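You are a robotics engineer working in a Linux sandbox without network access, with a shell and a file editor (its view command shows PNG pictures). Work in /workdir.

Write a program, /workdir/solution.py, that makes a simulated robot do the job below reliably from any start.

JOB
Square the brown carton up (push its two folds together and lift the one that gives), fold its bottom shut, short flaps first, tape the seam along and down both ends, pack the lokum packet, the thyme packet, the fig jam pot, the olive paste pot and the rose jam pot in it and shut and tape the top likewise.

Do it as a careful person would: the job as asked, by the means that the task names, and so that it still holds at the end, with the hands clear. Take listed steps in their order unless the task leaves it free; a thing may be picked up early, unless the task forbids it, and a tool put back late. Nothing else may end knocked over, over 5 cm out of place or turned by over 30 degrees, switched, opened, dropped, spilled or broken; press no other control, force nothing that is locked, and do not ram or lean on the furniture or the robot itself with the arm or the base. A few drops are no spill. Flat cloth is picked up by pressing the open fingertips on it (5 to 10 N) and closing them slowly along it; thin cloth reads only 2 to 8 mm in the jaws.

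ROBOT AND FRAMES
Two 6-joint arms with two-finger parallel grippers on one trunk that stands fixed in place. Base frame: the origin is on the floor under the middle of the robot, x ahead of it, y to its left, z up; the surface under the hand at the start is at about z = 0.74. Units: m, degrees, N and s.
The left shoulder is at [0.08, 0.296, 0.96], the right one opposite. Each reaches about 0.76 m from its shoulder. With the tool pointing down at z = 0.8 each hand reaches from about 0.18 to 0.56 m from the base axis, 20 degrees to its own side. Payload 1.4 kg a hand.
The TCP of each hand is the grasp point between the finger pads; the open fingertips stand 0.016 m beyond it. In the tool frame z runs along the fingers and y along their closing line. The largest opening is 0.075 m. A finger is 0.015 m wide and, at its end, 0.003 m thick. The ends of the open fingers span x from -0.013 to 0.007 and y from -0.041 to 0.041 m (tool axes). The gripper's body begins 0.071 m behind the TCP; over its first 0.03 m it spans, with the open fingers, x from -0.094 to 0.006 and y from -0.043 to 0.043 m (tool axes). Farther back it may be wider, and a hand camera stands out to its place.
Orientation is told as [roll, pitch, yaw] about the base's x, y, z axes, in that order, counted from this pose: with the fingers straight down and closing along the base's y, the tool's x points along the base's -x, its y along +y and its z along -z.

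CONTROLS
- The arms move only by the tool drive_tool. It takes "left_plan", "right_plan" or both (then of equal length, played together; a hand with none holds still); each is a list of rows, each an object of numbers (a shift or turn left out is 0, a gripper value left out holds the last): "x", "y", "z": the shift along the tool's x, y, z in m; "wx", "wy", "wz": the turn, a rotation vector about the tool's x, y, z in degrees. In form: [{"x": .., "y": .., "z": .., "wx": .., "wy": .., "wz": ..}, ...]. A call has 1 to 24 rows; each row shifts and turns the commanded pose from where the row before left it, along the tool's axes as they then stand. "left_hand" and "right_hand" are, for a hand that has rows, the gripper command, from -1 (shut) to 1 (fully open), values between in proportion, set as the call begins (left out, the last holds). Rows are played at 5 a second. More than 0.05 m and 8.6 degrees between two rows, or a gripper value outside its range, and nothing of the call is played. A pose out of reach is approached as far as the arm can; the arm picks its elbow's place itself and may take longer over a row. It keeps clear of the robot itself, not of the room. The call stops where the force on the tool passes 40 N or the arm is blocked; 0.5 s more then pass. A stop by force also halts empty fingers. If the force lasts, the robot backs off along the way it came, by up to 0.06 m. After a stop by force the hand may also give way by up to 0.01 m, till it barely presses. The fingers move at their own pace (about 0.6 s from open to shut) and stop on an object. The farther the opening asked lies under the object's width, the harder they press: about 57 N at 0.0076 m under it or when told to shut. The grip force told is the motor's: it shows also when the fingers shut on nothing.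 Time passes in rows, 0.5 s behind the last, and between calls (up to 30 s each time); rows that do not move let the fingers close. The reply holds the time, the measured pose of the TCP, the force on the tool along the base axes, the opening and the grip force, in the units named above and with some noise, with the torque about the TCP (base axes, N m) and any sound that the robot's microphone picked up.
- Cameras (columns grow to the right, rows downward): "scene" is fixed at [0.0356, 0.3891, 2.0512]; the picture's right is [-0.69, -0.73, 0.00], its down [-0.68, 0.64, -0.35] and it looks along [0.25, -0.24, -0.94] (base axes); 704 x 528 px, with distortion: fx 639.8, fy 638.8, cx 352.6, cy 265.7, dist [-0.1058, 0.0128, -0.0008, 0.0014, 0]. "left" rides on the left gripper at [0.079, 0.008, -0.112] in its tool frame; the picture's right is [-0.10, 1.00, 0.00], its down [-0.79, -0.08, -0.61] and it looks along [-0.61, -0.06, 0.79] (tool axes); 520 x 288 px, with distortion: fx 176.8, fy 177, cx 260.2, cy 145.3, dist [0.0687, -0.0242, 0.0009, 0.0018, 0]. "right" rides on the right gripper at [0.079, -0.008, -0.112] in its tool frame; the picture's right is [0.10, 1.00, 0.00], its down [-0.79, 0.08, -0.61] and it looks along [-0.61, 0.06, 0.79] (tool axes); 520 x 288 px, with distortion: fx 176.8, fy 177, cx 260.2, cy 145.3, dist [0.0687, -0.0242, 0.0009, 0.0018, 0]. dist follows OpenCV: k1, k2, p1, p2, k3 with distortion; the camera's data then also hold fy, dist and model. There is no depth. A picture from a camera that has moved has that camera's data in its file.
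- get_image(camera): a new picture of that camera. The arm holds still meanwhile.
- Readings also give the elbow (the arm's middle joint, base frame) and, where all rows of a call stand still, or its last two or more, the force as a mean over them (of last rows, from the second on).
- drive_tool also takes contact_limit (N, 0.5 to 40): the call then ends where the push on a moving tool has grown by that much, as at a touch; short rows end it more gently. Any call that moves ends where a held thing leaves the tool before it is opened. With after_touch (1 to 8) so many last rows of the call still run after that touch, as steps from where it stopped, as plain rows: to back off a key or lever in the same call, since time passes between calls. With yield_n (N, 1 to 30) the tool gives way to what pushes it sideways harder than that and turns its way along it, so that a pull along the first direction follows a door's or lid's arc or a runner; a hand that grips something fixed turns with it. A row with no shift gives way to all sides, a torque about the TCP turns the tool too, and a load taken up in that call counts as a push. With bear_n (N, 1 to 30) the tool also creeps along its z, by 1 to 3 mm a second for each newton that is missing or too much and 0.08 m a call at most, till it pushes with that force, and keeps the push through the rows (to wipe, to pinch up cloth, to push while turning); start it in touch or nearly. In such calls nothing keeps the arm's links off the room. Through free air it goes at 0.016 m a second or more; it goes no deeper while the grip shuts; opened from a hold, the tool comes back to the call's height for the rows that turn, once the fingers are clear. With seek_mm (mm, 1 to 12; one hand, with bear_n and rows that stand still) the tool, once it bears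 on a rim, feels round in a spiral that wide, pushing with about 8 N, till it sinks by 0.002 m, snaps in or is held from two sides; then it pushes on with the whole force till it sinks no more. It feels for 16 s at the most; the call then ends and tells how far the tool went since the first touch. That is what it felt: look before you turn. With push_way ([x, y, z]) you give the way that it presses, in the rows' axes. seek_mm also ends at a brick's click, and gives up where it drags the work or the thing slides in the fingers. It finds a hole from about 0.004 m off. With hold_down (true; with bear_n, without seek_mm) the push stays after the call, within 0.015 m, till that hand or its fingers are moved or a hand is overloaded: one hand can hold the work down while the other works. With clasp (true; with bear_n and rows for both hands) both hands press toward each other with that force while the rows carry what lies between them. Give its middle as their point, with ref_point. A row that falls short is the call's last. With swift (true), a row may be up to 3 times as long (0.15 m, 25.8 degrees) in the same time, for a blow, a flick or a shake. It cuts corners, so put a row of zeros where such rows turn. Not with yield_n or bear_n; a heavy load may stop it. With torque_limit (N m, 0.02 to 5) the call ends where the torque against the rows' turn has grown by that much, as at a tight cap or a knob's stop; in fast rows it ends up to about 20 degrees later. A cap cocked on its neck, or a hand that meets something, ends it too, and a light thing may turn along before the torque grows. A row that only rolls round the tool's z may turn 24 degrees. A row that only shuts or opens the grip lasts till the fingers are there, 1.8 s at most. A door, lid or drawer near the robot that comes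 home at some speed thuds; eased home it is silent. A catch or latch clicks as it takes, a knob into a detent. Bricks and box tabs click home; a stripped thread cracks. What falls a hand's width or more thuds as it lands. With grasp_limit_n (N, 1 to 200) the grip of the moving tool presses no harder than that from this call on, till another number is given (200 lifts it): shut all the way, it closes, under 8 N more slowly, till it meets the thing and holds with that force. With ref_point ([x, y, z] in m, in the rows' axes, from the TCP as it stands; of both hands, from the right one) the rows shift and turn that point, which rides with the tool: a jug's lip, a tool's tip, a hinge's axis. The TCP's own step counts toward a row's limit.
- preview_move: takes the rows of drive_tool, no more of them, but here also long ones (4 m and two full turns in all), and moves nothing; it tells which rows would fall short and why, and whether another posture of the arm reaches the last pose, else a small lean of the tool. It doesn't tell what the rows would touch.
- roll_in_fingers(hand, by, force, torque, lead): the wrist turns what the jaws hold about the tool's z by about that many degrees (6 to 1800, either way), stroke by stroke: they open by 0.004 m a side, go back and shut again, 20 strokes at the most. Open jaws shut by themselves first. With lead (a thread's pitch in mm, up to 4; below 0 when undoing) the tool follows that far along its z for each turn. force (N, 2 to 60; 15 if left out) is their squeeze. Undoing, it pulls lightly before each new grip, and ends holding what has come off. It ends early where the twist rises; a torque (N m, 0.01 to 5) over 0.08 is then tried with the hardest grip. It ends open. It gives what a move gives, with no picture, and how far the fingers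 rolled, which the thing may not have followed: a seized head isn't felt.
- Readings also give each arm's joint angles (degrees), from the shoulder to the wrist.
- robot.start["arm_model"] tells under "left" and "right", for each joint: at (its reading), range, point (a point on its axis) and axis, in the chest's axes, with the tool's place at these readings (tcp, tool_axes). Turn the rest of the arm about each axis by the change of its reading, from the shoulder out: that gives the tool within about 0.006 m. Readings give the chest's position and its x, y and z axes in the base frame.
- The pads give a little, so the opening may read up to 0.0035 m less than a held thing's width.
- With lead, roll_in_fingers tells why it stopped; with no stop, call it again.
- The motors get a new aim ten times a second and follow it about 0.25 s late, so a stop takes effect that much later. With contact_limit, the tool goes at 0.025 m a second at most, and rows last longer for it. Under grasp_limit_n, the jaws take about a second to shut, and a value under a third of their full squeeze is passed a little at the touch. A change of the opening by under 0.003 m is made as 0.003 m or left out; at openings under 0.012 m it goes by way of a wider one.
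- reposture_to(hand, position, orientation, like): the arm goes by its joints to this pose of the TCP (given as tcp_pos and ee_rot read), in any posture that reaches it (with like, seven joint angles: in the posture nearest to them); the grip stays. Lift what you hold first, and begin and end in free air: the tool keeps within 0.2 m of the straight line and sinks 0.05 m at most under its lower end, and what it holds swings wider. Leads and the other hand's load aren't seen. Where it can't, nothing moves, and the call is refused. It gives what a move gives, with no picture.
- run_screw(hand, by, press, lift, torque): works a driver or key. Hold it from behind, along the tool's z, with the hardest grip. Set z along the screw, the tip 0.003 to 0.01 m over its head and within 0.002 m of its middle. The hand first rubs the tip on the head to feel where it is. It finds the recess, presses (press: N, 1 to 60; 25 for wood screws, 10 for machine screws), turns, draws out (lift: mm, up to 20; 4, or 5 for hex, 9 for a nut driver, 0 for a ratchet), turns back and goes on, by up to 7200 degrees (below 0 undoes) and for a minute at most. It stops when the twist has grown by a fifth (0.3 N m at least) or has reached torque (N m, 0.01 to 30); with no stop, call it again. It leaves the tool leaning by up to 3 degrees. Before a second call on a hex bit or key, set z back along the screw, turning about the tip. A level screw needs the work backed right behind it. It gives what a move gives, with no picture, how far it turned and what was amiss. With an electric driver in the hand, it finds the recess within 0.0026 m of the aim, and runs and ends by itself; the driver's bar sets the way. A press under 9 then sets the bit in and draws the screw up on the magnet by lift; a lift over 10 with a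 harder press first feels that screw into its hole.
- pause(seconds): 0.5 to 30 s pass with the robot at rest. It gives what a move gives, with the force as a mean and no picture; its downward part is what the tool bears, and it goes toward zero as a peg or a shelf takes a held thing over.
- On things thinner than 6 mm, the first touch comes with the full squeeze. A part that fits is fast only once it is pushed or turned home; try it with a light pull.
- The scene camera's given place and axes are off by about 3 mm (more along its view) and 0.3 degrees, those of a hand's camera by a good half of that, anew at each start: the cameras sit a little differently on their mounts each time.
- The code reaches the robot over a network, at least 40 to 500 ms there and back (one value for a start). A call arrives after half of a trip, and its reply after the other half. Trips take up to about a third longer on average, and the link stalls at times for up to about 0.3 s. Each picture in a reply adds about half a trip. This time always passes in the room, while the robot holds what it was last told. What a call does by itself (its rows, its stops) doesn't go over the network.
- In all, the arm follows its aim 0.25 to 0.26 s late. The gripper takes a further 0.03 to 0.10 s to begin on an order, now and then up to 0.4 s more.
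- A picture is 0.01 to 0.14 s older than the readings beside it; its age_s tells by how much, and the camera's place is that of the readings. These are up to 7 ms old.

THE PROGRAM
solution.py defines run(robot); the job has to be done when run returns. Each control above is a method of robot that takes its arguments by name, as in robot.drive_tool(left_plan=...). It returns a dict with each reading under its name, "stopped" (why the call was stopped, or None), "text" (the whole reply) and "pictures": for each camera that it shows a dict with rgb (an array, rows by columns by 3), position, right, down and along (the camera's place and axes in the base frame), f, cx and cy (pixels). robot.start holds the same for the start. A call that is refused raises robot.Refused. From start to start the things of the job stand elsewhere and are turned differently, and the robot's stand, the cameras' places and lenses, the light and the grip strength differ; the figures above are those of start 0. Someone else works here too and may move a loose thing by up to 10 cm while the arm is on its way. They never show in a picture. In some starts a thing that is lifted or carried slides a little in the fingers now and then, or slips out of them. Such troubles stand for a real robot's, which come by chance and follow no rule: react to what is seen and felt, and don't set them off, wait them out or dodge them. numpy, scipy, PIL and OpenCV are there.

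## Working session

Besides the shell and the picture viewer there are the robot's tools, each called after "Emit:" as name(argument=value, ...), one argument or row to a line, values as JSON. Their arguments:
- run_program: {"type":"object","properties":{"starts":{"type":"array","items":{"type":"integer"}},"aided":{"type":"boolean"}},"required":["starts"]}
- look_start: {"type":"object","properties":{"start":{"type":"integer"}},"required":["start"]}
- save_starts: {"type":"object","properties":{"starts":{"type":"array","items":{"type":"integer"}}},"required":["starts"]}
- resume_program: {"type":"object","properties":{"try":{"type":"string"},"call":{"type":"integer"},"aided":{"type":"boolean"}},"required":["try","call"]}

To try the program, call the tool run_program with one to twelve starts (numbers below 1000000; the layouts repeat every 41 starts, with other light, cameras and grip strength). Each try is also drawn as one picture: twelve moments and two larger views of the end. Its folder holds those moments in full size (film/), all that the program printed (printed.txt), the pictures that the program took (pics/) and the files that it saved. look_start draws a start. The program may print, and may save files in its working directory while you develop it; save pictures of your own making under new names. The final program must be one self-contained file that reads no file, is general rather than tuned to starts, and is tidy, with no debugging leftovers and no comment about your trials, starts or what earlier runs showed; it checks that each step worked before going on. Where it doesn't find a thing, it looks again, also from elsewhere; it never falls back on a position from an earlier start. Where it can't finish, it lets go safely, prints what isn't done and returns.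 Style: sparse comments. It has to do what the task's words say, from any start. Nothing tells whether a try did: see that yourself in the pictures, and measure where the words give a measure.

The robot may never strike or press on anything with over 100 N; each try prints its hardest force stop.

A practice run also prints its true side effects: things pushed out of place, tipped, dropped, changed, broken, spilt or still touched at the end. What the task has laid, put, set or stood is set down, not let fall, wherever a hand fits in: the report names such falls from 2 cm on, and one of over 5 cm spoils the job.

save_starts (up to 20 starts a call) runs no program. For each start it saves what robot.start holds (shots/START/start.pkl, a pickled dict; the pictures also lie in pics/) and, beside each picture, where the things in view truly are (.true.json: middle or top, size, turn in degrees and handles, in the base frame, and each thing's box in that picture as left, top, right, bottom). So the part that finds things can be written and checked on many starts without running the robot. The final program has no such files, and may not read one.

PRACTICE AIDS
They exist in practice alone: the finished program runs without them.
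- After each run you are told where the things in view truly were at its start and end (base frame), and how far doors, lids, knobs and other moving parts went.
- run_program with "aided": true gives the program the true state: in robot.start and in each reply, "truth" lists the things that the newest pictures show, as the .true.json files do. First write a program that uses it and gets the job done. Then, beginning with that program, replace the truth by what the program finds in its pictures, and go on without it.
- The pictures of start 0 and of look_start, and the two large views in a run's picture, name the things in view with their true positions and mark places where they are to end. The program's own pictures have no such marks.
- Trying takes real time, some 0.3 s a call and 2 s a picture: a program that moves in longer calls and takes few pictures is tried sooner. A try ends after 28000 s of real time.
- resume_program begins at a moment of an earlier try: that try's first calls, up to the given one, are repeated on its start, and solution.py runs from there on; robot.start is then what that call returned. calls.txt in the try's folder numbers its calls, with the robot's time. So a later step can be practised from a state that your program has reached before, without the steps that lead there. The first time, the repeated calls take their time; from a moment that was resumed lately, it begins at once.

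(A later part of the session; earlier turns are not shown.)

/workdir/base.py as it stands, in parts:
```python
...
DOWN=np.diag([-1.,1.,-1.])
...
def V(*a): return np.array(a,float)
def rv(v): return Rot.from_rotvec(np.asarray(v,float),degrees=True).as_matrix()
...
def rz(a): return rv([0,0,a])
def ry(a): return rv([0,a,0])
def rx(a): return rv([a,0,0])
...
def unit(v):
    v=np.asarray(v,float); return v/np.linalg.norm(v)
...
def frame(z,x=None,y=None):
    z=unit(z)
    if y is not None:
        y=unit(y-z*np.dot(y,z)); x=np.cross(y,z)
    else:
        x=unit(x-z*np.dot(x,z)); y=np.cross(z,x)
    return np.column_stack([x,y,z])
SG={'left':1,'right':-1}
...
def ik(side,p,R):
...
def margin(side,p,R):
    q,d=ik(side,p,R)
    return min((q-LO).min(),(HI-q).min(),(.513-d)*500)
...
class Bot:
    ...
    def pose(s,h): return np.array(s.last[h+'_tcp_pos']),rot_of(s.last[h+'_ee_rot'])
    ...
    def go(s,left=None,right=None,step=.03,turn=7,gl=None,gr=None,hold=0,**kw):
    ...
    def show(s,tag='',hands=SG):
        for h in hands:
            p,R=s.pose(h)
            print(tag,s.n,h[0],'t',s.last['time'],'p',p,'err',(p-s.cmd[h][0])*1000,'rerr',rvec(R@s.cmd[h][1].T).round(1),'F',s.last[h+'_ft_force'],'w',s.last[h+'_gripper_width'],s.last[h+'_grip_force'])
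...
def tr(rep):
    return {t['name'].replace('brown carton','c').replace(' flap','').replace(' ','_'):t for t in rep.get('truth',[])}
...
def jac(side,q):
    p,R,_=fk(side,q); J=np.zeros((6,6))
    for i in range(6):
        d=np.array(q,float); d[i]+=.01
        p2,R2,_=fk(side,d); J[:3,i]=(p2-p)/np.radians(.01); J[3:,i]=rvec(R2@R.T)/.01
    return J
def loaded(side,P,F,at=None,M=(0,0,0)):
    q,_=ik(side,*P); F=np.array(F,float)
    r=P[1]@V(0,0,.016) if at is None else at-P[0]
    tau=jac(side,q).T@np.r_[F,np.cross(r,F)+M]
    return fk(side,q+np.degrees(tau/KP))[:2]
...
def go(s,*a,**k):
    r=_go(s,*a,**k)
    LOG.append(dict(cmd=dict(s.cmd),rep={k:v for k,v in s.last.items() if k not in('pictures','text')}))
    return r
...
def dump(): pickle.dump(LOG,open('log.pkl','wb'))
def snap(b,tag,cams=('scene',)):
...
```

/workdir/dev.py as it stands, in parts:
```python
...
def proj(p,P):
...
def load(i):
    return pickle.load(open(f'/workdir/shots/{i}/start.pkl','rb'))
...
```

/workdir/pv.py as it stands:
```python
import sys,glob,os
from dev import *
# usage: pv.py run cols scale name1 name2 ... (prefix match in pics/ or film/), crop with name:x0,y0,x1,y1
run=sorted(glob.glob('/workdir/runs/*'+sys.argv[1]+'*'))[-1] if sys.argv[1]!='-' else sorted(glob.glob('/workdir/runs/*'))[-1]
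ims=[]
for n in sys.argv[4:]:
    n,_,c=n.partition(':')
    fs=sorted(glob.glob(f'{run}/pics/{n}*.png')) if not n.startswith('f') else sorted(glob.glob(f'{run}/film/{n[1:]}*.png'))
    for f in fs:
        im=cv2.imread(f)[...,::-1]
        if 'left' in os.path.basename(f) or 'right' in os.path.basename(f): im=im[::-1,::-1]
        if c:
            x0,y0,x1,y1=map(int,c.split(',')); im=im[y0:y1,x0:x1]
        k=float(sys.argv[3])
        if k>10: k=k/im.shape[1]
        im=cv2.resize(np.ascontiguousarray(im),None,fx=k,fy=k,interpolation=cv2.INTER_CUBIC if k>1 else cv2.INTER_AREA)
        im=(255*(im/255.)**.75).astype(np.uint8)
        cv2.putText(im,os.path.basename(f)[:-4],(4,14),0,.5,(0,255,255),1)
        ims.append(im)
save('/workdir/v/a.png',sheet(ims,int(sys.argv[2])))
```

Emit:
run_program(
  starts=[34],
  aided=true,
)

```text
start 34: the program ran to its end; ended at 86 s after 56 calls; force stops 6, the hardest at 40 N; side effects: none; picture: runs/006_start34/film.png
truly, at the start (base frame, m): brown carton middle [0.444, -0.048, 0.742], turned -100.0 degrees; lokum packet middle [0.545, 0.395, 0.759], turned -77.0 degrees; brown carton inside top [0.4, -0.04, 0.813], turned -100.0 degrees; thyme packet middle [0.571, 0.278, 0.761], turned -77.0 degrees; fig jam pot middle [0.614, 0.441, 0.765], turned -77.0 degrees; olive paste pot middle [0.632, 0.363, 0.765], turned -77.0 degrees; rose jam pot middle [0.649, 0.285, 0.765], turned -77.0 degrees; brown carton left bottom flap middle [0.368, -0.004, 0.748], turned to 0.0 degrees (shut 90.0, open 0.0); brown carton front bottom flap middle [0.359, -0.033, 0.742], turned to 0.0 degrees (shut 90.0, open 0.0); brown carton back bottom flap middle [0.334, -0.171, 0.751], turned to 0.0 degrees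 (shut 90.0, open 0.0); brown carton left wall middle [0.449, -0.019, 0.748], turned to 2.0 degrees (shut 90.0, open 0.0); brown carton back wall middle [0.419, -0.186, 0.751], turned to 178.0 degrees (shut 90.0, open 0.0); brown carton left top flap middle [0.53, -0.033, 0.748], turned to 0.0 degrees (shut 90.0, open 0.0); brown carton front top flap middle [0.529, -0.063, 0.742], turned to 0.0 degrees (shut 90.0, open 0.0); brown carton back top flap middle [0.504, -0.201, 0.751], turned to 0.0 degrees (shut 90.0, open 0.0)
truly, at the end (base frame, m): brown carton middle [0.429, -0.199, 0.742], turned -116.0 degrees; lokum packet middle [0.545, 0.395, 0.759], turned -77.0 degrees; brown carton inside top [0.388, -0.179, 0.813], turned -116.0 degrees; thyme packet middle [0.571, 0.278, 0.761], turned -77.0 degrees; fig jam pot middle [0.614, 0.441, 0.765], turned -77.0 degrees; olive paste pot middle [0.632, 0.363, 0.765], turned -77.0 degrees; rose jam pot middle [0.649, 0.285, 0.765], turned -77.0 degrees; brown carton back wall middle [0.367, -0.325, 0.751], turned to 178.0 degrees (shut 90.0, open 0.0); brown carton back bottom flap middle [0.29, -0.287, 0.751], turned to -0.7 degrees (shut 90.0, open 0.0); brown carton back top flap middle [0.445, -0.363, 0.75], turned to 0.4 degrees (shut 90.0, open 0.0); brown carton left wall middle [0.442, -0.172, 0.748], turned to 2.0 degrees (shut 90.0, open 0.0); brown carton left bottom flap middle [0.368, -0.136, 0.748], turned to 0.3 degrees (shut 90.0, open 0.0); brown carton left top flap middle [0.516, -0.208, 0.748], turned to 0.1 degrees (shut 90.0, open 0.0); brown carton front bottom flap middle [0.351, -0.161, 0.742], turned to 0.0 degrees (shut 90.0, open 0.0); brown carton front top flap middle [0.506, -0.237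, 0.742], turned to 0.2 degrees (shut 90.0, open 0.0); red tape gun middle [0.514, -0.446, 0.769], turned 7.0 degrees
truly, parts that move: brown carton left bottom flap turns from 90 (shut) to 0 (open) degrees: 0 at the start, -1.3 to 0.4 on the way, 0.3 at the end; brown carton front bottom flap turns from 90 (shut) to 0 (open) degrees: 0 at the start, 0 to 1.5 on the way, 0 at the end; brown carton back bottom flap turns from 90 (shut) to 0 (open) degrees: 0 at the start, -0.7 to 0.1 on the way, -0.7 at the end; brown carton left wall turns from 90 (shut) to 0 (open) degrees: 2 at the start, 2 to 2.2 on the way, 2 at the end; brown carton back wall turns from 90 (shut) to 0 (open) degrees: 178 at the start, 177.8 to 178 on the way, 178 at the end; brown carton left top flap turns from 90 (shut) to 0 (open) degrees: 0 at the start, 0 to 0.1 on the way, 0.1 at the end; brown carton front top flap turns from 90 (shut) to 0 (open) degrees: 0 at the start, 0 to 0.2 on the way, 0.2 at the end; brown carton back top flap turns from 90 (shut) to 0 (open) degrees: 0 at the start, 0 to 0.4 on the way, 0.4 at the end
rom after the stop); the commanded pose is now the measured one
2_e # 42 bb=-0.7 bt=0.4 bw=178.0 fb=0.0 ft=0.2 lb=0.4 lt=0.1 lw=2.0 c[0.431, -0.171, 0.742] y-114.0 t0 red_tape_gun[0.514, -0.446, 0.769] y7.0 t0
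STOP stopped in row 1 (left hand): the force on the tool passed its limit at 40 N (the readings are from after the stop); the commanded pose is now the measured one
STOP stopped in row 10 (left hand): the force on the tool passed its limit at 40 N (the readings are from after the stop); the commanded pose is now the measured one
STOP stopped in row 10 (left hand): the force on the tool passed its limit at 40 N (the readings are from after the stop); the commanded pose is now the measured one
12,-12,15 46 l t 74.0 p [ 0.4287 -0.1372  0.7806] err [0. 0. 0.] rerr [0. 0. 0.] F [-6.9, 4.6, -1.8] w 0.0749 0.1
12,-12,15 46 r t 74.0 p [ 0.3624 -0.3451  0.7686] err [0. 0. 0.] rerr [0. 0. 0.] F [-1.1, -0.4, 1.9] w 0.0749 0.0
3_15_-0.004 # 47 bb=-0.7 bt=0.4 bw=178.0 fb=0.0 ft=0.2 lb=0.3 lt=0.1 lw=2.0 c[0.422, -0.155, 0.744] y-107.0 t1 red_tape_gun[0.514, -0.446, 0.769] y7.0 t0
12,-12,15 48 l t 75.7 p [ 0.4275 -0.1441  0.7799] err [ 1.9642  2.5751 -1.4201] rerr [ 0.1 -1.2  0.2] F [3.1, -2.4, -1.8] w 0.0749 0.0
12,-12,15 48 r t 75.7 p [ 0.3528 -0.3357  0.782 ] err [-5.6583  0.3338 -5.7047] rerr [-0.2  1.2 -0.1] F [-0.7, -0.3, -2.6] w 0.0749 0.0
3_15_0.02 # 49 bb=-0.7 bt=0.4 bw=178.0 fb=0.0 ft=0.2 lb=0.3 lt=0.1 lw=2.0 c[0.425, -0.154, 0.742] y-109.0 t0 red_tape_gun[0.514, -0.446, 0.769] y7.0 t0
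12,-12,25 50 l t 78.2 p [ 0.3915 -0.1904  0.8165] err [ 5.1457 -1.1977  9.4155] rerr [-0.5 -2.4  0.3] F [3.5, -2.6, 0.3] w 0.0749 0.0
12,-12,25 50 r t 78.2 p [ 0.3663 -0.2992  0.7966] err [-5.6665 -0.8709 -5.4586] rerr [-0.4  1.5 -0.1] F [-0.9, -0.2, -1.1] w 0.0749 0.0
3_25_0.02 # 51 bb=-0.7 bt=0.4 bw=178.0 fb=0.0 ft=0.2 lb=0.3 lt=0.1 lw=2.0 c[0.425, -0.154, 0.742] y-109.0 t0 red_tape_gun[0.514, -0.446, 0.769] y7.0 t0
12,-12,32 52 l t 80.2 p [ 0.3609 -0.2141  0.8284] err [3.9808 0.2184 1.381 ] rerr [-0.1 -1.9  0.6] F [7.8, -7.0, -1.3] w 0.0749 0.1
12,-12,32 52 r t 80.2 p [ 0.3742 -0.2743  0.8102] err [-4.9532 -1.3552 -5.0927] rerr [-0.3  1.3 -0.1] F [-0.5, -1.0, -0.4] w 0.0749 0.0
3_32_0.02 # 53 bb=-0.7 bt=0.4 bw=178.0 fb=0.0 ft=0.2 lb=0.3 lt=0.1 lw=2.0 c[0.425, -0.154, 0.742] y-109.0 t0 red_tape_gun[0.514, -0.446, 0.769] y7.0 t0
3_e # 56 bb=-0.7 bt=0.4 bw=178.0 fb=0.0 ft=0.2 lb=0.3 lt=0.1 lw=2.0 c[0.429, -0.199, 0.742] y-116.0 t0 red_tape_gun[0.514, -0.446, 0.769] y7.0 t0
```

```bash
cd /workdir; cut -c1-175 runs/006_start34/printed.txt | head -30; python3 - <<'E'
from base import *
L=pickle.load(open('runs/006_start34/log.pkl','rb'))
rows={i:[] for i in range(6)}
for e in L:
    if e['rep']['stopped']: continue
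    for h in SG:
        j=e['rep'][h+'_joint angles']; j=np.array(j[:2]+j[3:]); qc,_=ik(h,*e['cmd'][h])
        tau=-jac(h,j).T@np.r_[e['rep'][h+'_ft_force'],e['rep'][h+'_wrist_torque']]
        for i in range(6): rows[i].append((np.radians(qc[i]-j[i]),tau[i]))
for i in range(6):
    a=np.array(rows[i]); k=np.polyfit(a[:,0],a[:,1],1); print(i,k,np.std(a[:,1]-np.polyval(k,a[:,0])),np.abs(a[:,1]).max())
E
```

```text
0,0,15 4 l t 10.0 p [0.464  0.0432 0.7655] err [ 16.349   70.4414 -16.3113] rerr [13.3 -0.5  6. ] F [-0.1, 14.2, 2.6] w 0.0749 0.1
0,0,15 4 r t 10.0 p [ 0.4057 -0.287   0.7598] err [ -5.0061 -59.9316 -12.3964] rerr [-13.1   2.4  -5.2] F [-3.3, -16.0, 4.2] w 0.0749 0.1
0_15_-0.004 # 5 bb=0.0 bt=0.0 bw=178.0 fb=0.0 ft=0.0 lb=0.0 lt=0.0 lw=2.0 c[0.445, -0.046, 0.742] y-100.0 t0 red_tape_gun[0.514, -0.446, 0.769] y7.0 t0
0,0,15 6 l t 11.7 p [0.4638 0.0432 0.7654] err [ 16.149   70.4414 -16.4113] rerr [13.3 -0.4  5.9] F [0.3, 14.1, 1.1] w 0.0749 0.0
0,0,15 6 r t 11.7 p [ 0.4044 -0.2866  0.7722] err [ -6.0174 -59.5433 -23.9412] rerr [-13.1   2.6  -5.3] F [-2.6, -14.7, -2.5] w 0.0749 0.1
0_15_0.02 # 7 bb=0.0 bt=0.0 bw=178.0 fb=0.0 ft=0.0 lb=0.0 lt=0.0 lw=2.0 c[0.445, -0.046, 0.745] y-100.0 t2 red_tape_gun[0.514, -0.446, 0.769] y7.0 t0
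0,0,25 8 l t 14.2 p [0.4632 0.0391 0.7658] err [ 33.6716 117.2183 -43.5995] rerr [23.9 -1.4 10.7] F [-1.2, 23.9, 2.7] w 0.0749 0.1
0,0,25 8 r t 14.2 p [ 0.405  -0.283   0.7751] err [ -6.7862 -95.9441 -40.8202] rerr [-23.    4.3  -7.9] F [-2.5, -23.3, -1.8] w 0.0749 0.0
0_25_0.02 # 9 bb=0.0 bt=0.0 bw=178.0 fb=0.0 ft=0.0 lb=0.0 lt=0.0 lw=2.0 c[0.445, -0.046, 0.746] y-100.0 t2 red_tape_gun[0.514, -0.446, 0.769] y7.0 t0
STOP stopped in row 7 (right hand): the arm was blocked (hand on something outside); the commanded pose is now the measured one
0,0,32 10 l t 16.3 p [0.4613 0.0439 0.7639] err [0. 0. 0.] rerr [0. 0. 0.] F [-2.4, 1.5, 0.0] w 0.0749 0.1
0,0,32 10 r t 16.3 p [ 0.4026 -0.2923  0.7722] err [0. 0. 0.] rerr [0. 0. 0.] F [0.0, 0.0, 0.4] w 0.0749 0.0
0_32_0.02 # 11 bb=0.0 bt=0.0 bw=178.0 fb=-0.0 ft=0.0 lb=0.0 lt=0.0 lw=2.0 c[0.442, -0.053, 0.742] y-101.0 t0 red_tape_gun[0.514, -0.446, 0.769] y7.0 t0
0_e # 14 bb=0.0 bt=0.0 bw=178.0 fb=-0.0 ft=0.0 lb=0.0 lt=0.0 lw=2.0 c[0.445, -0.078, 0.742] y-106.0 t0 red_tape_gun[0.514, -0.446, 0.769] y7.0 t0
-12,-12,15 18 l t 26.2 p [0.48   0.0097 0.7669] err [32.6585 81.3898 -7.0793] rerr [12.  -2.1  6.4] F [1.2, 16.1, 1.4] w 0.0749 0.1
-12,-12,15 18 r t 26.2 p [ 0.3818 -0.3021  0.7601] err [-26.1445 -54.4853  -8.7295] rerr [-11.2   5.6  -4.6] F [-7.9, -16.9, 2.8] w 0.0749 0.0
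1_15_-0.004 # 19 bb=0.0 bt=0.0 bw=178.0 fb=0.0 ft=0.2 lb=0.0 lt=0.0 lw=2.0 c[0.449, -0.07, 0.742] y-106.0 t0 red_tape_gun[0.514, -0.446, 0.769] y7.0 t0
-12,-12,15 20 l t 27.9 p [0.4799 0.0095 0.7669] err [32.5585 81.1898 -7.0793] rerr [12.  -2.1  6.4] F [2.0, 16.2, 0.9] w 0.0749 0.1
-12,-12,15 20 r t 27.9 p [ 0.3824 -0.3021  0.7759] err [-24.6366 -54.4908 -16.7672] rerr [-11.2   5.4  -4.5] F [-4.4, -15.0, -2.9] w 0.0749 0.1
1_15_0.02 # 21 bb=0.0 bt=0.0 bw=178.0 fb=0.0 ft=0.2 lb=0.0 lt=0.0 lw=2.0 c[0.449, -0.07, 0.747] y-106.0 t2 red_tape_gun[0.514, -0.446, 0.769] y7.0 t0
STOP stopped in row 9 (left hand): the arm was blocked (hand on something outside); the commanded pose is now the measured one
-12,-12,25 22 l t 30.9 p [0.477  0.0125 0.7644] err [0. 0. 0.] rerr [0. 0. 0.] F [-4.3, 2.9, 1.1] w 0.0749 0.0
-12,-12,25 22 r t 30.9 p [ 0.3767 -0.3097  0.777 ] err [0. 0. 0.] rerr [0. 0. 0.] F [-0.5, -1.1, -0.4] w 0.0749 0.1
1_25_0.02 # 23 bb=0.1 bt=0.1 bw=178.0 fb=0.0 ft=0.2 lb=0.1 lt=0.0 lw=2.0 c[0.446, -0.077, 0.742] y-106.0 t0 red_tape_gun[0.514, -0.446, 0.769] y7.0 t0
-12,-12,32 24 l t 36.2 p [ 0.4273 -0.1345  0.825 ] err [27.8073 30.5474  7.9503] rerr [-1.5  2.1  3.4] F [-2.6, 18.2, -1.0] w 0.0749 0.1
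-12,-12,32 24 r t 36.2 p [ 0.4259 -0.1859  0.8372] err [-1.0892 -9.7521  9.1216] rerr [ 3.8  0.2 -1.4] F [-4.9, -13.1, 1.0] w 0.0749 0.1
1_32_0.02 # 25 bb=0.1 bt=0.1 bw=178.0 fb=0.0 ft=0.1 lb=0.1 lt=0.0 lw=2.0 c[0.42, -0.136, 0.742] y-109.0 t0
1_e # 28 bb=0.1 bt=0.4 bw=178.0 fb=0.0 ft=0.1 lb=0.1 lt=0.0 lw=2.0 c[0.417, -0.177, 0.742] y-113.0 t0 red_tape_gun[0.514, -0.446, 0.769] y7.0 t0
STOP stopped in row 2 (left hand): the force on the tool passed its limit at 40 N (the readings are from after the stop); the commanded pose is now the measured one
STOP stopped in row 5 (left hand): the force on the tool passed its limit at 40 N (the readings are from after the stop); the commanded pose is now the measured one
0 [76.7634 -0.2083] 0.7212713153232165 9.479151254812225
1 [-4.4521 -0.2866] 1.5582880841984068 6.540732500439817
2 [ 9.9311 -0.5926] 1.5345904588399477 7.242247085159085
3 [-3.9326 -0.8092] 1.369152277838952 6.490132225373718
4 [ 9.5348 -0.347 ] 0.34964549664469763 4.1864907714761
5 [7.6122 0.1126] 0.2894195901057291 1.4086208742269077
```

```bash
cd /workdir
cat > solution.py <<'E'
import sys,os
sys.path.insert(0,'/workdir')
from base import *
def run(robot):
    b=Bot(robot)
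    T=tr(robot.start)
    def tip(p,R,x=-.003): return (p-R@V(x,0,.016),R)
    c=V(*T['c']['centre']); u=rz(T['c']['yaw'])@X; v=np.cross(Z,u); c[2]=.74
    RL=frame(-Z+.4*v,x=-u); RR=frame(-Z-.35*u,x=-u)
    L=lambda d,z: tip(c+.015*u+(d-.122)*v+z*Z,RL)
    R0=lambda d,z: tip(c+(.24+d)*u+z*Z,RR,0)
    b.go(left=L(-.02,.06),right=R0(.035,.06),gl=-1)
    b.go(left=L(-.02,-.012),right=R0(.03,-.008),hold=2); b.show()
    z0=b.pose('left')[0][2]-L(0,0)[0][2]; print(z0)
    snap(b,'a',['left'])
    for z in (0,.003,.006,.008):
        b.go(left=L(-.02,z0+z),hold=2); b.show(z,['left'])
        if b.pose('left')[0][2]-L(0,z0)[0][2]>.0045: break
    b.go(left=L(.015,z0+z),step=.005,hold=2); b.show('in',['left'])
    T=snap(b,'b',['left','scene'])
    b.go(left=loaded('left',L(.012,z0+.003),-12*Z),step=.005,hold=2); b.show('down',['left'])
    T=snap(b,'c',['left','scene'])
    c=V(*T['c']['centre']); u=rz(T['c']['yaw'])@X; v=np.cross(Z,u); c[2]=.74
    b.go(right=loaded('right',R0(0,0),-4*u),step=.01,hold=1)
    piv=c+.1*u
    for a in [6,12,20,35]:
        p=piv+.14*(np.cos(np.radians(a))*u+np.sin(np.radians(a))*Z)
        b.go(right=loaded('right',tip(p,RR,0),-4*u+2*Z),step=.01,hold=2); b.show(a); snap(b,f'd{a}')
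    snap(b,'e',['left','right'])
    dump()
E
```

```text
(no output)
```

Emit:
run_program(
  starts=[34],
  aided=true,
)

```text
start 34: the program ran to its end; ended at 26 s after 24 calls; force stops 1, the hardest at 40 N; side effects: w carton left bottom is still touched; picture: runs/007_start34/film.png
truly, at the start (base frame, m): brown carton middle [0.444, -0.048, 0.742], turned -100.0 degrees; lokum packet middle [0.545, 0.395, 0.759], turned -77.0 degrees; brown carton inside top [0.4, -0.04, 0.813], turned -100.0 degrees; thyme packet middle [0.571, 0.278, 0.761], turned -77.0 degrees; fig jam pot middle [0.614, 0.441, 0.765], turned -77.0 degrees; olive paste pot middle [0.632, 0.363, 0.765], turned -77.0 degrees; rose jam pot middle [0.649, 0.285, 0.765], turned -77.0 degrees; brown carton left bottom flap middle [0.368, -0.004, 0.748], turned to 0.0 degrees (shut 90.0, open 0.0); brown carton front bottom flap middle [0.359, -0.033, 0.742], turned to 0.0 degrees (shut 90.0, open 0.0); brown carton back bottom flap middle [0.334, -0.171, 0.751], turned to 0.0 degrees (shut 90.0, open 0.0); brown carton left wall middle [0.449, -0.019, 0.748], turned to 2.0 degrees (shut 90.0, open 0.0); brown carton back wall middle [0.419, -0.186, 0.751], turned to 178.0 degrees (shut 90.0, open 0.0); brown carton left top flap middle [0.53, -0.033, 0.748], turned to 0.0 degrees (shut 90.0, open 0.0); brown carton front top flap middle [0.529, -0.063, 0.742], turned to 0.0 degrees (shut 90.0, open 0.0); brown carton back top flap middle [0.504, -0.201, 0.751], turned to 0.0 degrees (shut 90.0, open 0.0)
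truly, at the end (base frame, m): brown carton middle [0.449, -0.041, 0.742], turned -98.0 degrees; lokum packet middle [0.545, 0.395, 0.759], turned -77.0 degrees; brown carton inside top [0.405, -0.035, 0.813], turned -98.0 degrees; thyme packet middle [0.571, 0.278, 0.761], turned -77.0 degrees; fig jam pot middle [0.614, 0.441, 0.765], turned -77.0 degrees; olive paste pot middle [0.632, 0.363, 0.765], turned -77.0 degrees; rose jam pot middle [0.649, 0.285, 0.765], turned -77.0 degrees; brown carton front bottom flap middle [0.364, -0.029, 0.742], turned to -0.0 degrees (shut 90.0, open 0.0); brown carton left bottom flap middle [0.372, 0.001, 0.748], turned to 0.6 degrees (shut 90.0, open 0.0); brown carton back wall middle [0.429, -0.179, 0.751], turned to 178.0 degrees (shut 90.0, open 0.0); brown carton left wall middle [0.454, -0.011, 0.748], turned to 2.0 degrees (shut 90.0, open 0.0); brown carton back bottom flap middle [0.344, -0.167, 0.751], turned to 0.0 degrees (shut 90.0, open 0.0); brown carton back top flap middle [0.515, -0.192, 0.751], turned to 0.0 degrees (shut 90.0, open 0.0); brown carton left top flap middle [0.535, -0.023, 0.748], turned to 0.0 degrees (shut 90.0, open 0.0); brown carton front top flap middle [0.535, -0.053, 0.742], turned to 0.0 degrees (shut 90.0, open 0.0); red tape gun middle [0.514, -0.446, 0.769], turned 7.0 degrees
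truly, parts that move: brown carton left bottom flap turns from 90 (shut) to 0 (open) degrees: 0 at the start, 0 to 0.6 on the way, 0.6 at the end; brown carton front bottom flap turns from 90 (shut) to 0 (open) degrees: 0 at the start, 0 to 0 on the way, -0 at the end; brown carton back bottom flap turns from 90 (shut) to 0 (open) degrees: 0 at the start, 0 to 0 on the way, 0 at the end; brown carton left wall turns from 90 (shut) to 0 (open) degrees: 2 at the start, 2 to 2 on the way, 2 at the end; brown carton back wall turns from 90 (shut) to 0 (open) degrees: 178 at the start, 178 to 178 on the way, 178 at the end; brown carton left top flap turns from 90 (shut) to 0 (open) degrees: 0 at the start, 0 to 0 on the way, 0 at the end; brown carton front top flap turns from 90 (shut) to 0 (open) degrees: 0 at the start, 0 to 0 on the way, 0 at the end; brown carton back top flap turns from 90 (shut) to 0 (open) degrees: 0 at the start, 0 to 0 on the way, 0 at the end
0.0328  0.7639] err [ 0.0785  1.3278 -6.7   ] rerr [0.4 0.5 0.3] F [1.5, -3.2, -2.7] w 0.0 0.0
0.008 7 l t 10.7 p [ 0.2957 -0.0317  0.765 ] err [-0.5215  2.4278 -7.6   ] rerr [0.6 0.7 0.3] F [1.3, -2.8, -3.0] w 0.0 0.0
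in 8 l t 13.1 p [ 0.3257 -0.039   0.7736] err [-4.9898  1.2055  1.    ] rerr [0.  0.2 0.2] F [-2.3, 3.9, 1.3] w 0.0 0.1
b # 10 bb=0.0 bt=0.0 bw=178.0 fb=-0.0 ft=0.0 lb=0.4 lt=0.0 lw=2.0 c[0.448, -0.05, 0.742] y-101.0 t0 red_tape_gun[0.514, -0.446, 0.769] y7.0 t0
down 11 l t 16.7 p [ 0.3224 -0.0405  0.7693] err [ 23.3283 -22.3689  39.1305] rerr [-3.7 -6.9 -0.3] F [0.5, -1.2, 15.0] w 0.0 0.0
c # 13 bb=0.0 bt=0.0 bw=178.0 fb=-0.0 ft=0.0 lb=0.5 lt=0.0 lw=2.0 c[0.448, -0.05, 0.742] y-101.0 t0 red_tape_gun[0.514, -0.446, 0.769] y7.0 t0
6 15 l t 20.3 p [ 0.3229 -0.0372  0.7694] err [ 23.8283 -19.0689  39.2305] rerr [-2.9 -7.4 -0.2] F [0.1, 0.1, 14.1] w 0.0 0.0
6 15 r t 20.3 p [ 0.4068 -0.2767  0.7768] err [ 2.01   -3.336  -4.0599] rerr [-1.9 -0.5  0.7] F [2.5, -1.2, -2.4] w 0.0749 0.0
d6 # 16 bb=0.0 bt=0.0 bw=178.0 fb=-0.0 ft=0.0 lb=0.6 lt=0.0 lw=2.0 c[0.449, -0.041, 0.742] y-98.0 t0 red_tape_gun[0.514, -0.446, 0.769] y7.0 t0
12 17 l t 21.8 p [ 0.3229 -0.0372  0.7693] err [ 23.8283 -19.0689  39.1305] rerr [-2.9 -7.4 -0.2] F [-0.2, -1.4, 15.1] w 0.0 0.2
12 17 r t 21.8 p [ 0.4045 -0.2749  0.7907] err [-0.8154 -3.7728 -4.7654] rerr [-1.7  0.   0.5] F [0.9, -1.9, -1.8] w 0.0749 0.1
d12 # 18 bb=0.0 bt=0.0 bw=178.0 fb=-0.0 ft=0.0 lb=0.6 lt=0.0 lw=2.0 c[0.449, -0.041, 0.742] y-98.0 t0 red_tape_gun[0.514, -0.446, 0.769] y7.0 t0
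20 19 l t 23.3 p [ 0.3229 -0.0372  0.7693] err [ 23.8283 -19.0689  39.1305] rerr [-2.9 -7.4 -0.2] F [-0.2, -0.4, 15.1] w 0.0 0.1
20 19 r t 23.3 p [ 0.4035 -0.269   0.8074] err [-3.0374 -3.1363 -7.0753] rerr [-1.7  0.6  0.3] F [-1.0, -2.2, -2.5] w 0.0749 0.0
d20 # 20 bb=0.0 bt=0.0 bw=178.0 fb=-0.0 ft=0.0 lb=0.6 lt=0.0 lw=2.0 c[0.449, -0.041, 0.742] y-98.0 t0 red_tape_gun[0.514, -0.446, 0.769] y7.0 t0
35 21 l t 25.2 p [ 0.3229 -0.0372  0.7693] err [ 23.8283 -19.0689  39.1305] rerr [-2.9 -7.4 -0.2] F [0.1, -0.7, 15.2] w 0.0 0.1
35 21 r t 25.2 p [ 0.4082 -0.2526  0.8406] err [-2.105  -3.3119 -6.9164] rerr [-1.6  0.6  0.3] F [0.6, 0.1, -3.0] w 0.0749 0.1
d35 # 22 bb=0.0 bt=0.0 bw=178.0 fb=-0.0 ft=0.0 lb=0.6 lt=0.0 lw=2.0 c[0.449, -0.041, 0.742] y-98.0 t0 red_tape_gun[0.514, -0.446, 0.769] y7.0 t0
e # 24 bb=0.0 bt=0.0 bw=178.0 fb=-0.0 ft=0.0 lb=0.6 lt=0.0 lw=2.0 c[0.449, -0.041, 0.742] y-98.0 t0 red_tape_gun[0.514, -0.446, 0.769] y7.0 t0
```

```bash
cd /workdir; cut -c1-175 runs/007_start34/printed.txt | head -9; python3 pv.py - 3 520 sa_left sb_left sc_left se_left se_right sd6:270,120,620,350
```

```text
STOP stopped in row 5 (left hand): the force on the tool passed its limit at 40 N (the readings are from after the stop); the commanded pose is now the measured one
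 2 l t 5.9 p [ 0.3015 -0.0399  0.7646] err [0. 0. 0.] rerr [0. 0. 0.] F [1.0, -1.6, -0.3] w 0.0 0.0
 2 r t 5.9 p [ 0.3965 -0.3225  0.7608] err [0. 0. 0.] rerr [0. 0. 0.] F [0.7, -0.4, -1.5] w 0.0749 0.1
0.009744372945835855
a # 3 bb=0.0 bt=0.0 bw=178.0 fb=0.0 ft=0.0 lb=0.0 lt=0.0 lw=2.0 c[0.444, -0.048, 0.742] y-100.0 t0 red_tape_gun[0.514, -0.446, 0.769] y7.0 t0
0 4 l t 7.2 p [ 0.2983 -0.0368  0.7631] err [ 2.0785 -2.6722 -1.5   ] rerr [-0.6  0.1  0.4] F [2.2, -1.9, 0.1] w 0.0 0.0
0.003 5 l t 8.4 p [ 0.2982 -0.0367  0.7633] err [ 1.9785 -2.5722 -4.3   ] rerr [-0.5  0.1  0.4] F [1.8, -3.2, -2.0] w 0.0 0.0
0.006 6 l t 9.6 p [ 0.2963 -0.0328  0.7639] err [ 0.0785  1.3278 -6.7   ] rerr [0.4 0.5 0.3] F [1.5, -3.2, -2.7] w 0.0 0.0
0.008 7 l t 10.7 p [ 0.2957 -0.0317  0.765 ] err [-0.5215  2.4278 -7.6   ] rerr [0.6 0.7 0.3] F [1.3, -2.8, -3.0] w 0.0 0.0
```

View /workdir/v/a.png

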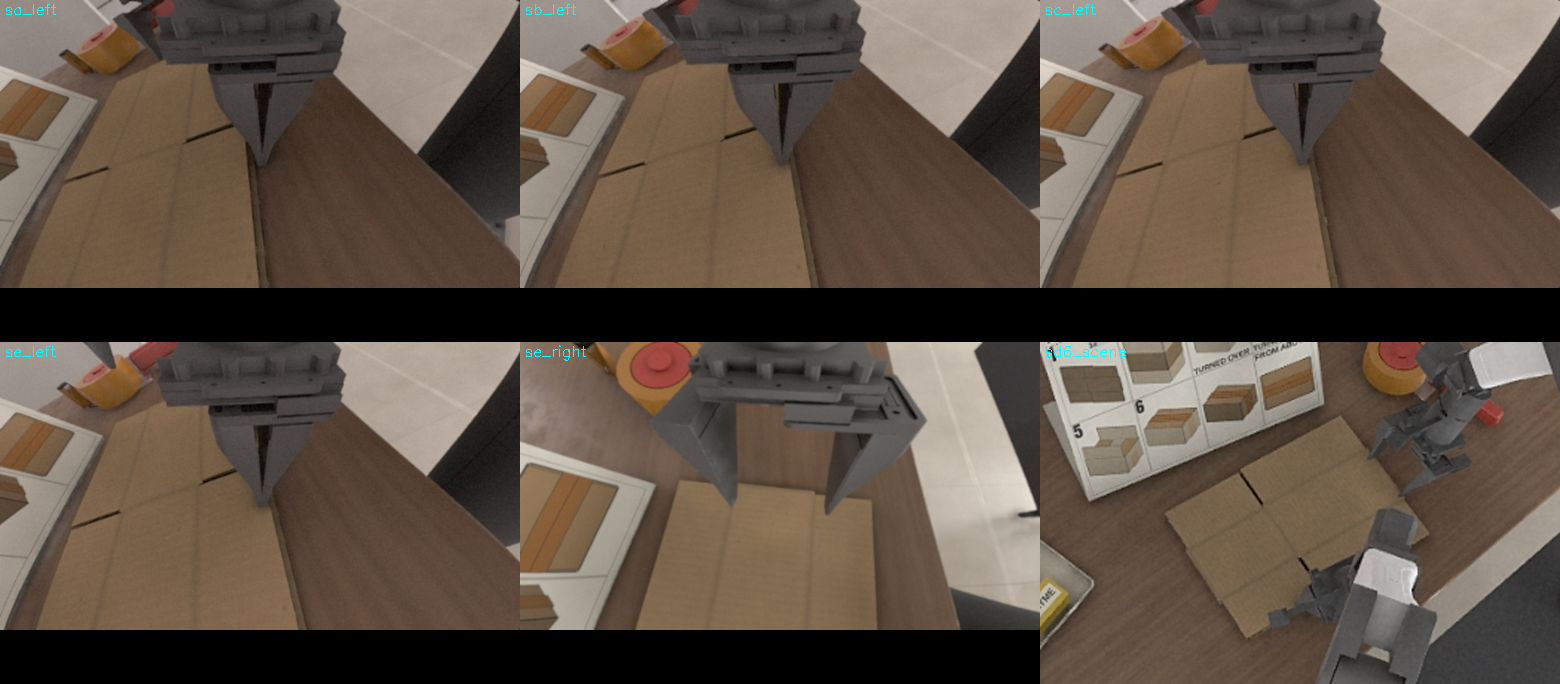

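```bash
cd /workdir
cat > truecam.py <<'E'
from dev import *
from base import *
from scipy.optimize import least_squares
def corners(t):
    s=np.array(t['size'])/2; R=rz(t['yaw'])
    return np.array([t['centre']+R@(s*V(a,b,c)) for a in(-1,1) for b in(-1,1) for c in(-1,1)])
def solve(p,things):
    th=[t for t in things if 'box' in t and 'size' in t and 'centre' in t and t.get('tilt',0)==0 and any(w in t['name'] for w in('packet','pot','tray','brown carton'))]
    if len(th)<4: return None
    C=np.column_stack([p['right'],p['down'],p['along']])
    def cam(x):
        D=rv(x[:3])@C; q=dict(p); q.update(right=D[:,0],down=D[:,1],along=D[:,2],position=p['position']+x[3:]/1000); return q
    def res(x):
        q=cam(x); r=[]
        for t in th:
            uv=proj(q,corners(t)); r+=list(np.nan_to_num(np.r_[uv.min(0),uv.max(0)]-t['box']))
        return np.r_[r,x[3:]*.03]
    s=least_squares(res,np.zeros(6),loss='soft_l1')
    return s.x,np.median(np.abs(s.fun)),len(th),np.median(np.abs(res(np.zeros(6))))
if __name__=='__main__':
  for i in range(20):
    s=load(i)
    for c in ['scene','left','right']:
        r=solve(s['pictures'][c],json.load(open(f'shots/{i}/pics/000_{c}.true.json'))['things'])
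        if r and (c!='scene' or i<3): print(i,c,r[0].round(1),np.round(r[1:],2))
E
python3 truecam.py
```

```text
0 scene [-1.9  2.7  0.7 42.9 46.5 98.5] [1.82 5.   2.97]
0 left [-3.6  2.8 -3.2 13.8 38.6 30. ] [1.16 7.   2.  ]
0 right [ -2.4  -0.3  -2.  -25.4  -1.5  55.8] [1.25 6.   3.94]
1 scene [-0.6  2.1  1.3 41.6  3.2 15.9] [0.74 5.   1.14]
1 left [-0.8  2.3 -0.5  4.   9.5 12.7] [0.85 6.   1.29]
1 right [  2.2   1.5   0.4  22.1 -37.1 -10.1] [1.27 6.   6.28]
2 scene [-0.4  0.3 -0.   9.5  2.7  9.6] [0.26 5.   0.86]
4 left [-1.1  5.1 -2.8 15.2 30.3 32.5] [1.12 6.   4.9 ]
4 right [ -1.6  -2.1  -1.2 -39.9  14.5  18.1] [1.2  5.   2.33]
5 left [ -1.2   5.    3.8 -19.1  -5.4  64.7] [1.39 6.   5.64]
5 right [-11.   -3.3   2.3 -72.2   1.2 119.9] [0.74 4.   3.79]
6 left [  1.   -3.    6.  -33.9   2.7  14.8] [ 1.15  5.   13.29]
6 right [ -8.4   4.2   2.   -4.2 -22.   84.3] [ 1.68  6.   13.44]
7 right [  0.8  -2.7  -5.5 -24.1  26.9  25.1] [0.77 5.   8.65]
8 left [-12.8  11.8  -2.5  59.   78.5  38.2] [2.32 7.   3.73]
8 right [-3.8  2.2 -1.3 23.4  6.9 28.4] [ 0.99  6.   10.63]
9 left [  6.9  -1.2  -2.6 -12.4  -2.   71.5] [0.82 6.   2.89]
9 right [-4.   1.1 -0.4  7.3  6.8 40.5] [0.56 5.   4.43]
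11 left [-3.9  2.2 -2.9 22.3 32.2 25.1] [1.67 7.   2.9 ]
11 right [ -3.5  -1.3  -0.2 -17.4  -1.1   9.8] [1.18 6.   6.76]
12 right [ -4.8  -0.7  -1.7 -17.3  12.6  52.9] [0.38 4.   3.6 ]
13 left [  3.4   0.9   1.6 -28.2  -3.2  55. ] [0.66 6.   2.12]
13 right [ -4.8  -3.    0.7 -17.2  10.5  14.3] [0.69 5.   3.26]
14 left [ 2.1  3.3  0.3 -4.2 17.7 50. ] [0.46 7.   2.18]
14 right [ -1.9   2.2  -2.2 -24.3  34.8  40.5] [0.91 6.   5.15]
15 left [  2.4   1.2  -0.  -49.   59.2 103.1] [1.47 4.   2.19]
16 left [  3.2   2.6  -0.7 -25.6  -0.   66.9] [1.09 5.   5.04]
16 right [ -5.2   4.6   0.2 -12.3  -1.   57.4] [1.   5.   7.73]
18 left [ 1.   2.7 -1.  -6.  -6.1 27.7] [0.49 5.   5.78]
18 right [ -6.4   1.9  -1.5 -23.4  -3.7  48.5] [ 1.21  4.   10.17]
19 left [  4.8  -1.9  -2.2 -15.4  16.3  49.1] [1.3  6.   1.61]
19 right [ -1.8  -3.6   3.8 -15.8  -4.3  41.4] [0.9  6.   7.48]
```

```bash
cd /workdir; cat > solution.py <<'E'
import sys,os
sys.path.insert(0,'/workdir')
from base import *
def run(robot):
    b=Bot(robot)
    T=tr(robot.start)
    c=V(*T['c_inside']['top']); u=rz(T['c_inside']['yaw'])@X; v=np.cross(Z,u); c=c+.07*u+.044*v; c[2]=.745
    rng=np.random.default_rng(1)
    park={'left':(V(.25,.42,1.0),DOWN),'right':(V(.25,-.48,1.0),DOWN)}
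    b.go(**park); snap(b,'00')
    for h in ['right','left']:
        k=0; prev=None
        while k<16:
            R=rz(rng.uniform(-100,100))@ry(rng.uniform(-45,25))@rx(rng.uniform(-40,40))@DOWN
            d=unit(R@V(-.25,0,1)); p=c+rng.uniform(-.04,.04,3)*V(1,1,0)-d*rng.uniform(.1,.2)
            if margin(h,p,R)<8 or p[2]<.83 or p[0]>c[0]+.03 or (p+R@V(-.094,0,-.071))[0]>c[0]+.08: continue
            if prev is not None and min(margin(h,*w[1]) for w in b.rows(h,[(p,R)],[8]))<3: continue
            if not b.go(**{h:(p,R)},hold=2): continue
            r=b.r.get_image(camera=h); r['cmd']=b.cmd[h]; pickle.dump(r,open(f'pics/v_{h}_{k:02}.pkl','wb')); k+=1; prev=1
        b.go(**{h:park[h]})
    dump()
E
```

```text
(no output)
```

Emit:
run_program(
  starts=[34,4],
  aided=true,
)

```text
start 34: the program ran to its end; ended at 117 s after 69 calls; force stops 0; side effects: none; picture: runs/008_start34/film.png
truly, at the start (base frame, m): brown carton middle [0.444, -0.048, 0.742], turned -100.0 degrees; lokum packet middle [0.545, 0.395, 0.759], turned -77.0 degrees; brown carton inside top [0.4, -0.04, 0.813], turned -100.0 degrees; thyme packet middle [0.571, 0.278, 0.761], turned -77.0 degrees; fig jam pot middle [0.614, 0.441, 0.765], turned -77.0 degrees; olive paste pot middle [0.632, 0.363, 0.765], turned -77.0 degrees; rose jam pot middle [0.649, 0.285, 0.765], turned -77.0 degrees; brown carton left bottom flap middle [0.368, -0.004, 0.748], turned to 0.0 degrees (shut 90.0, open 0.0); brown carton front bottom flap middle [0.359, -0.033, 0.742], turned to 0.0 degrees (shut 90.0, open 0.0); brown carton back bottom flap middle [0.334, -0.171, 0.751], turned to 0.0 degrees (shut 90.0, open 0.0); brown carton left wall middle [0.449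, -0.019, 0.748], turned to 2.0 degrees (shut 90.0, open 0.0); brown carton back wall middle [0.419, -0.186, 0.751], turned to 178.0 degrees (shut 90.0, open 0.0); brown carton left top flap middle [0.53, -0.033, 0.748], turned to 0.0 degrees (shut 90.0, open 0.0); brown carton front top flap middle [0.529, -0.063, 0.742], turned to 0.0 degrees (shut 90.0, open 0.0); brown carton back top flap middle [0.504, -0.201, 0.751], turned to 0.0 degrees (shut 90.0, open 0.0)
truly, at the end (base frame, m): brown carton middle [0.444, -0.048, 0.742], turned -100.0 degrees; lokum packet middle [0.545, 0.395, 0.759], turned -77.0 degrees; brown carton inside top [0.4, -0.04, 0.813], turned -100.0 degrees; thyme packet middle [0.571, 0.278, 0.761], turned -77.0 degrees; fig jam pot middle [0.614, 0.441, 0.765], turned -77.0 degrees; olive paste pot middle [0.632, 0.363, 0.765], turned -77.0 degrees; rose jam pot middle [0.649, 0.285, 0.765], turned -77.0 degrees; red tape gun middle [0.514, -0.446, 0.769], turned 7.0 degrees; brown carton right bottom flap middle [0.333, -0.201, 0.744], turned to -0.0 degrees (shut 90.0, open 0.0); brown carton right wall middle [0.414, -0.216, 0.744], turned to 2.0 degrees (shut 90.0, open 0.0); brown carton back bottom flap middle [0.334, -0.171, 0.751], turned to 0.0 degrees (shut 90.0, open 0.0); brown carton back wall middle [0.419, -0.186, 0.751], turned to 178.0 degrees (shut 90.0, open 0.0); cream gift tray middle [0.598, 0.34, 0.746], turned -77.0 degrees; brown carton back top flap middle [0.504, -0.201, 0.751], turned to 0.0 degrees (shut 90.0, open 0.0)
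truly, parts that move: brown carton left bottom flap turns from 90 (shut) to 0 (open) degrees: 0 at the start, 0 to 0 on the way, 0 at the end; brown carton front bottom flap turns from 90 (shut) to 0 (open) degrees: 0 at the start, 0 to 0 on the way, 0 at the end; brown carton back bottom flap turns from 90 (shut) to 0 (open) degrees: 0 at the start, 0 to 0 on the way, 0 at the end; brown carton left wall turns from 90 (shut) to 0 (open) degrees: 2 at the start, 2 to 2 on the way, 2 at the end; brown carton back wall turns from 90 (shut) to 0 (open) degrees: 178 at the start, 178 to 178 on the way, 178 at the end; brown carton left top flap turns from 90 (shut) to 0 (open) degrees: 0 at the start, 0 to 0 on the way, 0 at the end; brown carton front top flap turns from 90 (shut) to 0 (open) degrees: 0 at the start, 0 to 0 on the way, 0 at the end; brown carton back top flap turns from 90 (shut) to 0 (open) degrees: 0 at the start, 0 to 0 on the way, 0 at the end
00 # 2 bb=0.0 bt=0.0 bw=178.0 c[0.444, -0.048, 0.742] y-100.0 t0 red_tape_gun[0.514, -0.446, 0.769] y7.0 t0

start 4: the program ran to its end; ended at 128 s after 69 calls; force stops 0; side effects: none; picture: runs/008_start4/film.png
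truly, at the start (base frame, m): brown carton middle [0.388, -0.052, 0.742], turned -106.0 degrees; lokum packet middle [0.401, 0.393, 0.759], turned -75.0 degrees; brown carton inside top [0.345, -0.039, 0.813], turned -106.0 degrees; thyme packet middle [0.432, 0.277, 0.761], turned -75.0 degrees; fig jam pot middle [0.469, 0.442, 0.765], turned -75.0 degrees; olive paste pot middle [0.489, 0.365, 0.765], turned -75.0 degrees; rose jam pot middle [0.51, 0.288, 0.765], turned -75.0 degrees; brown carton left bottom flap middle [0.317, 0.0, 0.748], turned to 0.0 degrees (shut 90.0, open 0.0); brown carton front bottom flap middle [0.305, -0.027, 0.742], turned to 0.0 degrees (shut 90.0, open 0.0); brown carton left wall middle [0.397, -0.023, 0.748], turned to 2.0 degrees (shut 90.0, open 0.0); brown carton back bottom flap middle [0.266, -0.162, 0.751], turned to 0.0 degrees (shut 90.0, open 0.0); brown carton right bottom flap middle [0.261, -0.192, 0.744], turned to -0.0 degrees (shut 90.0, open 0.0); brown carton back wall middle [0.349, -0.186, 0.751], turned to 178.0 degrees (shut 90.0, open 0.0); brown carton left top flap middle [0.476, -0.046, 0.748], turned to 0.0 degrees (shut 90.0, open 0.0); brown carton front top flap middle [0.471, -0.076, 0.742], turned to 0.0 degrees (shut 90.0, open 0.0); brown carton right wall middle [0.34, -0.215, 0.744], turned to 2.0 degrees (shut 90.0, open 0.0)
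truly, at the end (base frame, m): lokum packet middle [0.401, 0.393, 0.759], turned -75.0 degrees; brown carton inside top [0.345, -0.039, 0.813], turned -106.0 degrees; thyme packet middle [0.432, 0.277, 0.761], turned -75.0 degrees; fig jam pot middle [0.469, 0.442, 0.765], turned -75.0 degrees; olive paste pot middle [0.489, 0.365, 0.765], turned -75.0 degrees; rose jam pot middle [0.51, 0.288, 0.765], turned -75.0 degrees; brown carton right bottom flap middle [0.261, -0.192, 0.744], turned to -0.0 degrees (shut 90.0, open 0.0); brown carton back bottom flap middle [0.266, -0.162, 0.751], turned to 0.0 degrees (shut 90.0, open 0.0); brown carton right wall middle [0.34, -0.215, 0.744], turned to 2.0 degrees (shut 90.0, open 0.0); brown carton back wall middle [0.349, -0.186, 0.751], turned to 178.0 degrees (shut 90.0, open 0.0); cream gift tray middle [0.457, 0.341, 0.746], turned -75.0 degrees; brown carton right top flap middle [0.419, -0.238, 0.744], turned to -0.0 degrees (shut 90.0, open 0.0); brown carton back top flap middle [0.432, -0.21, 0.751], turned to 0.0 degrees (shut 90.0, open 0.0); brown carton front bottom flap middle [0.305, -0.027, 0.742], turned to 0.0 degrees (shut 90.0, open 0.0); brown carton left bottom flap middle [0.317, 0.0, 0.748], turned to 0.0 degrees (shut 90.0, open 0.0); brown carton left wall middle [0.397, -0.023, 0.748], turned to 2.0 degrees (shut 90.0, open 0.0)
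truly, parts that move: brown carton left bottom flap turns from 90 (shut) to 0 (open) degrees: 0 at the start, 0 to 0 on the way, 0 at the end; brown carton front bottom flap turns from 90 (shut) to 0 (open) degrees: 0 at the start, 0 to 0 on the way, 0 at the end; brown carton left wall turns from 90 (shut) to 0 (open) degrees: 2 at the start, 2 to 2 on the way, 2 at the end; brown carton back bottom flap turns from 90 (shut) to 0 (open) degrees: 0 at the start, 0 to 0 on the way, 0 at the end; brown carton right bottom flap turns from 90 (shut) to 0 (open) degrees: -0 at the start, -0 to -0 on the way, -0 at the end; brown carton back wall turns from 90 (shut) to 0 (open) degrees: 178 at the start, 178 to 178 on the way, 178 at the end; brown carton left top flap turns from 90 (shut) to 0 (open) degrees: 0 at the start, 0 to 0 on the way, 0 at the end; brown carton front top flap turns from 90 (shut) to 0 (open) degrees: 0 at the start, 0 to 0 on the way, 0 at the end
00 # 2 bb=0.0 bt=0.0 bw=178.0 rb=-0.0 rw=2.0 c[0.388, -0.052, 0.742] y-106.0 t0 red_tape_gun[0.413, -0.438, 0.769] y-4.0 t0
```

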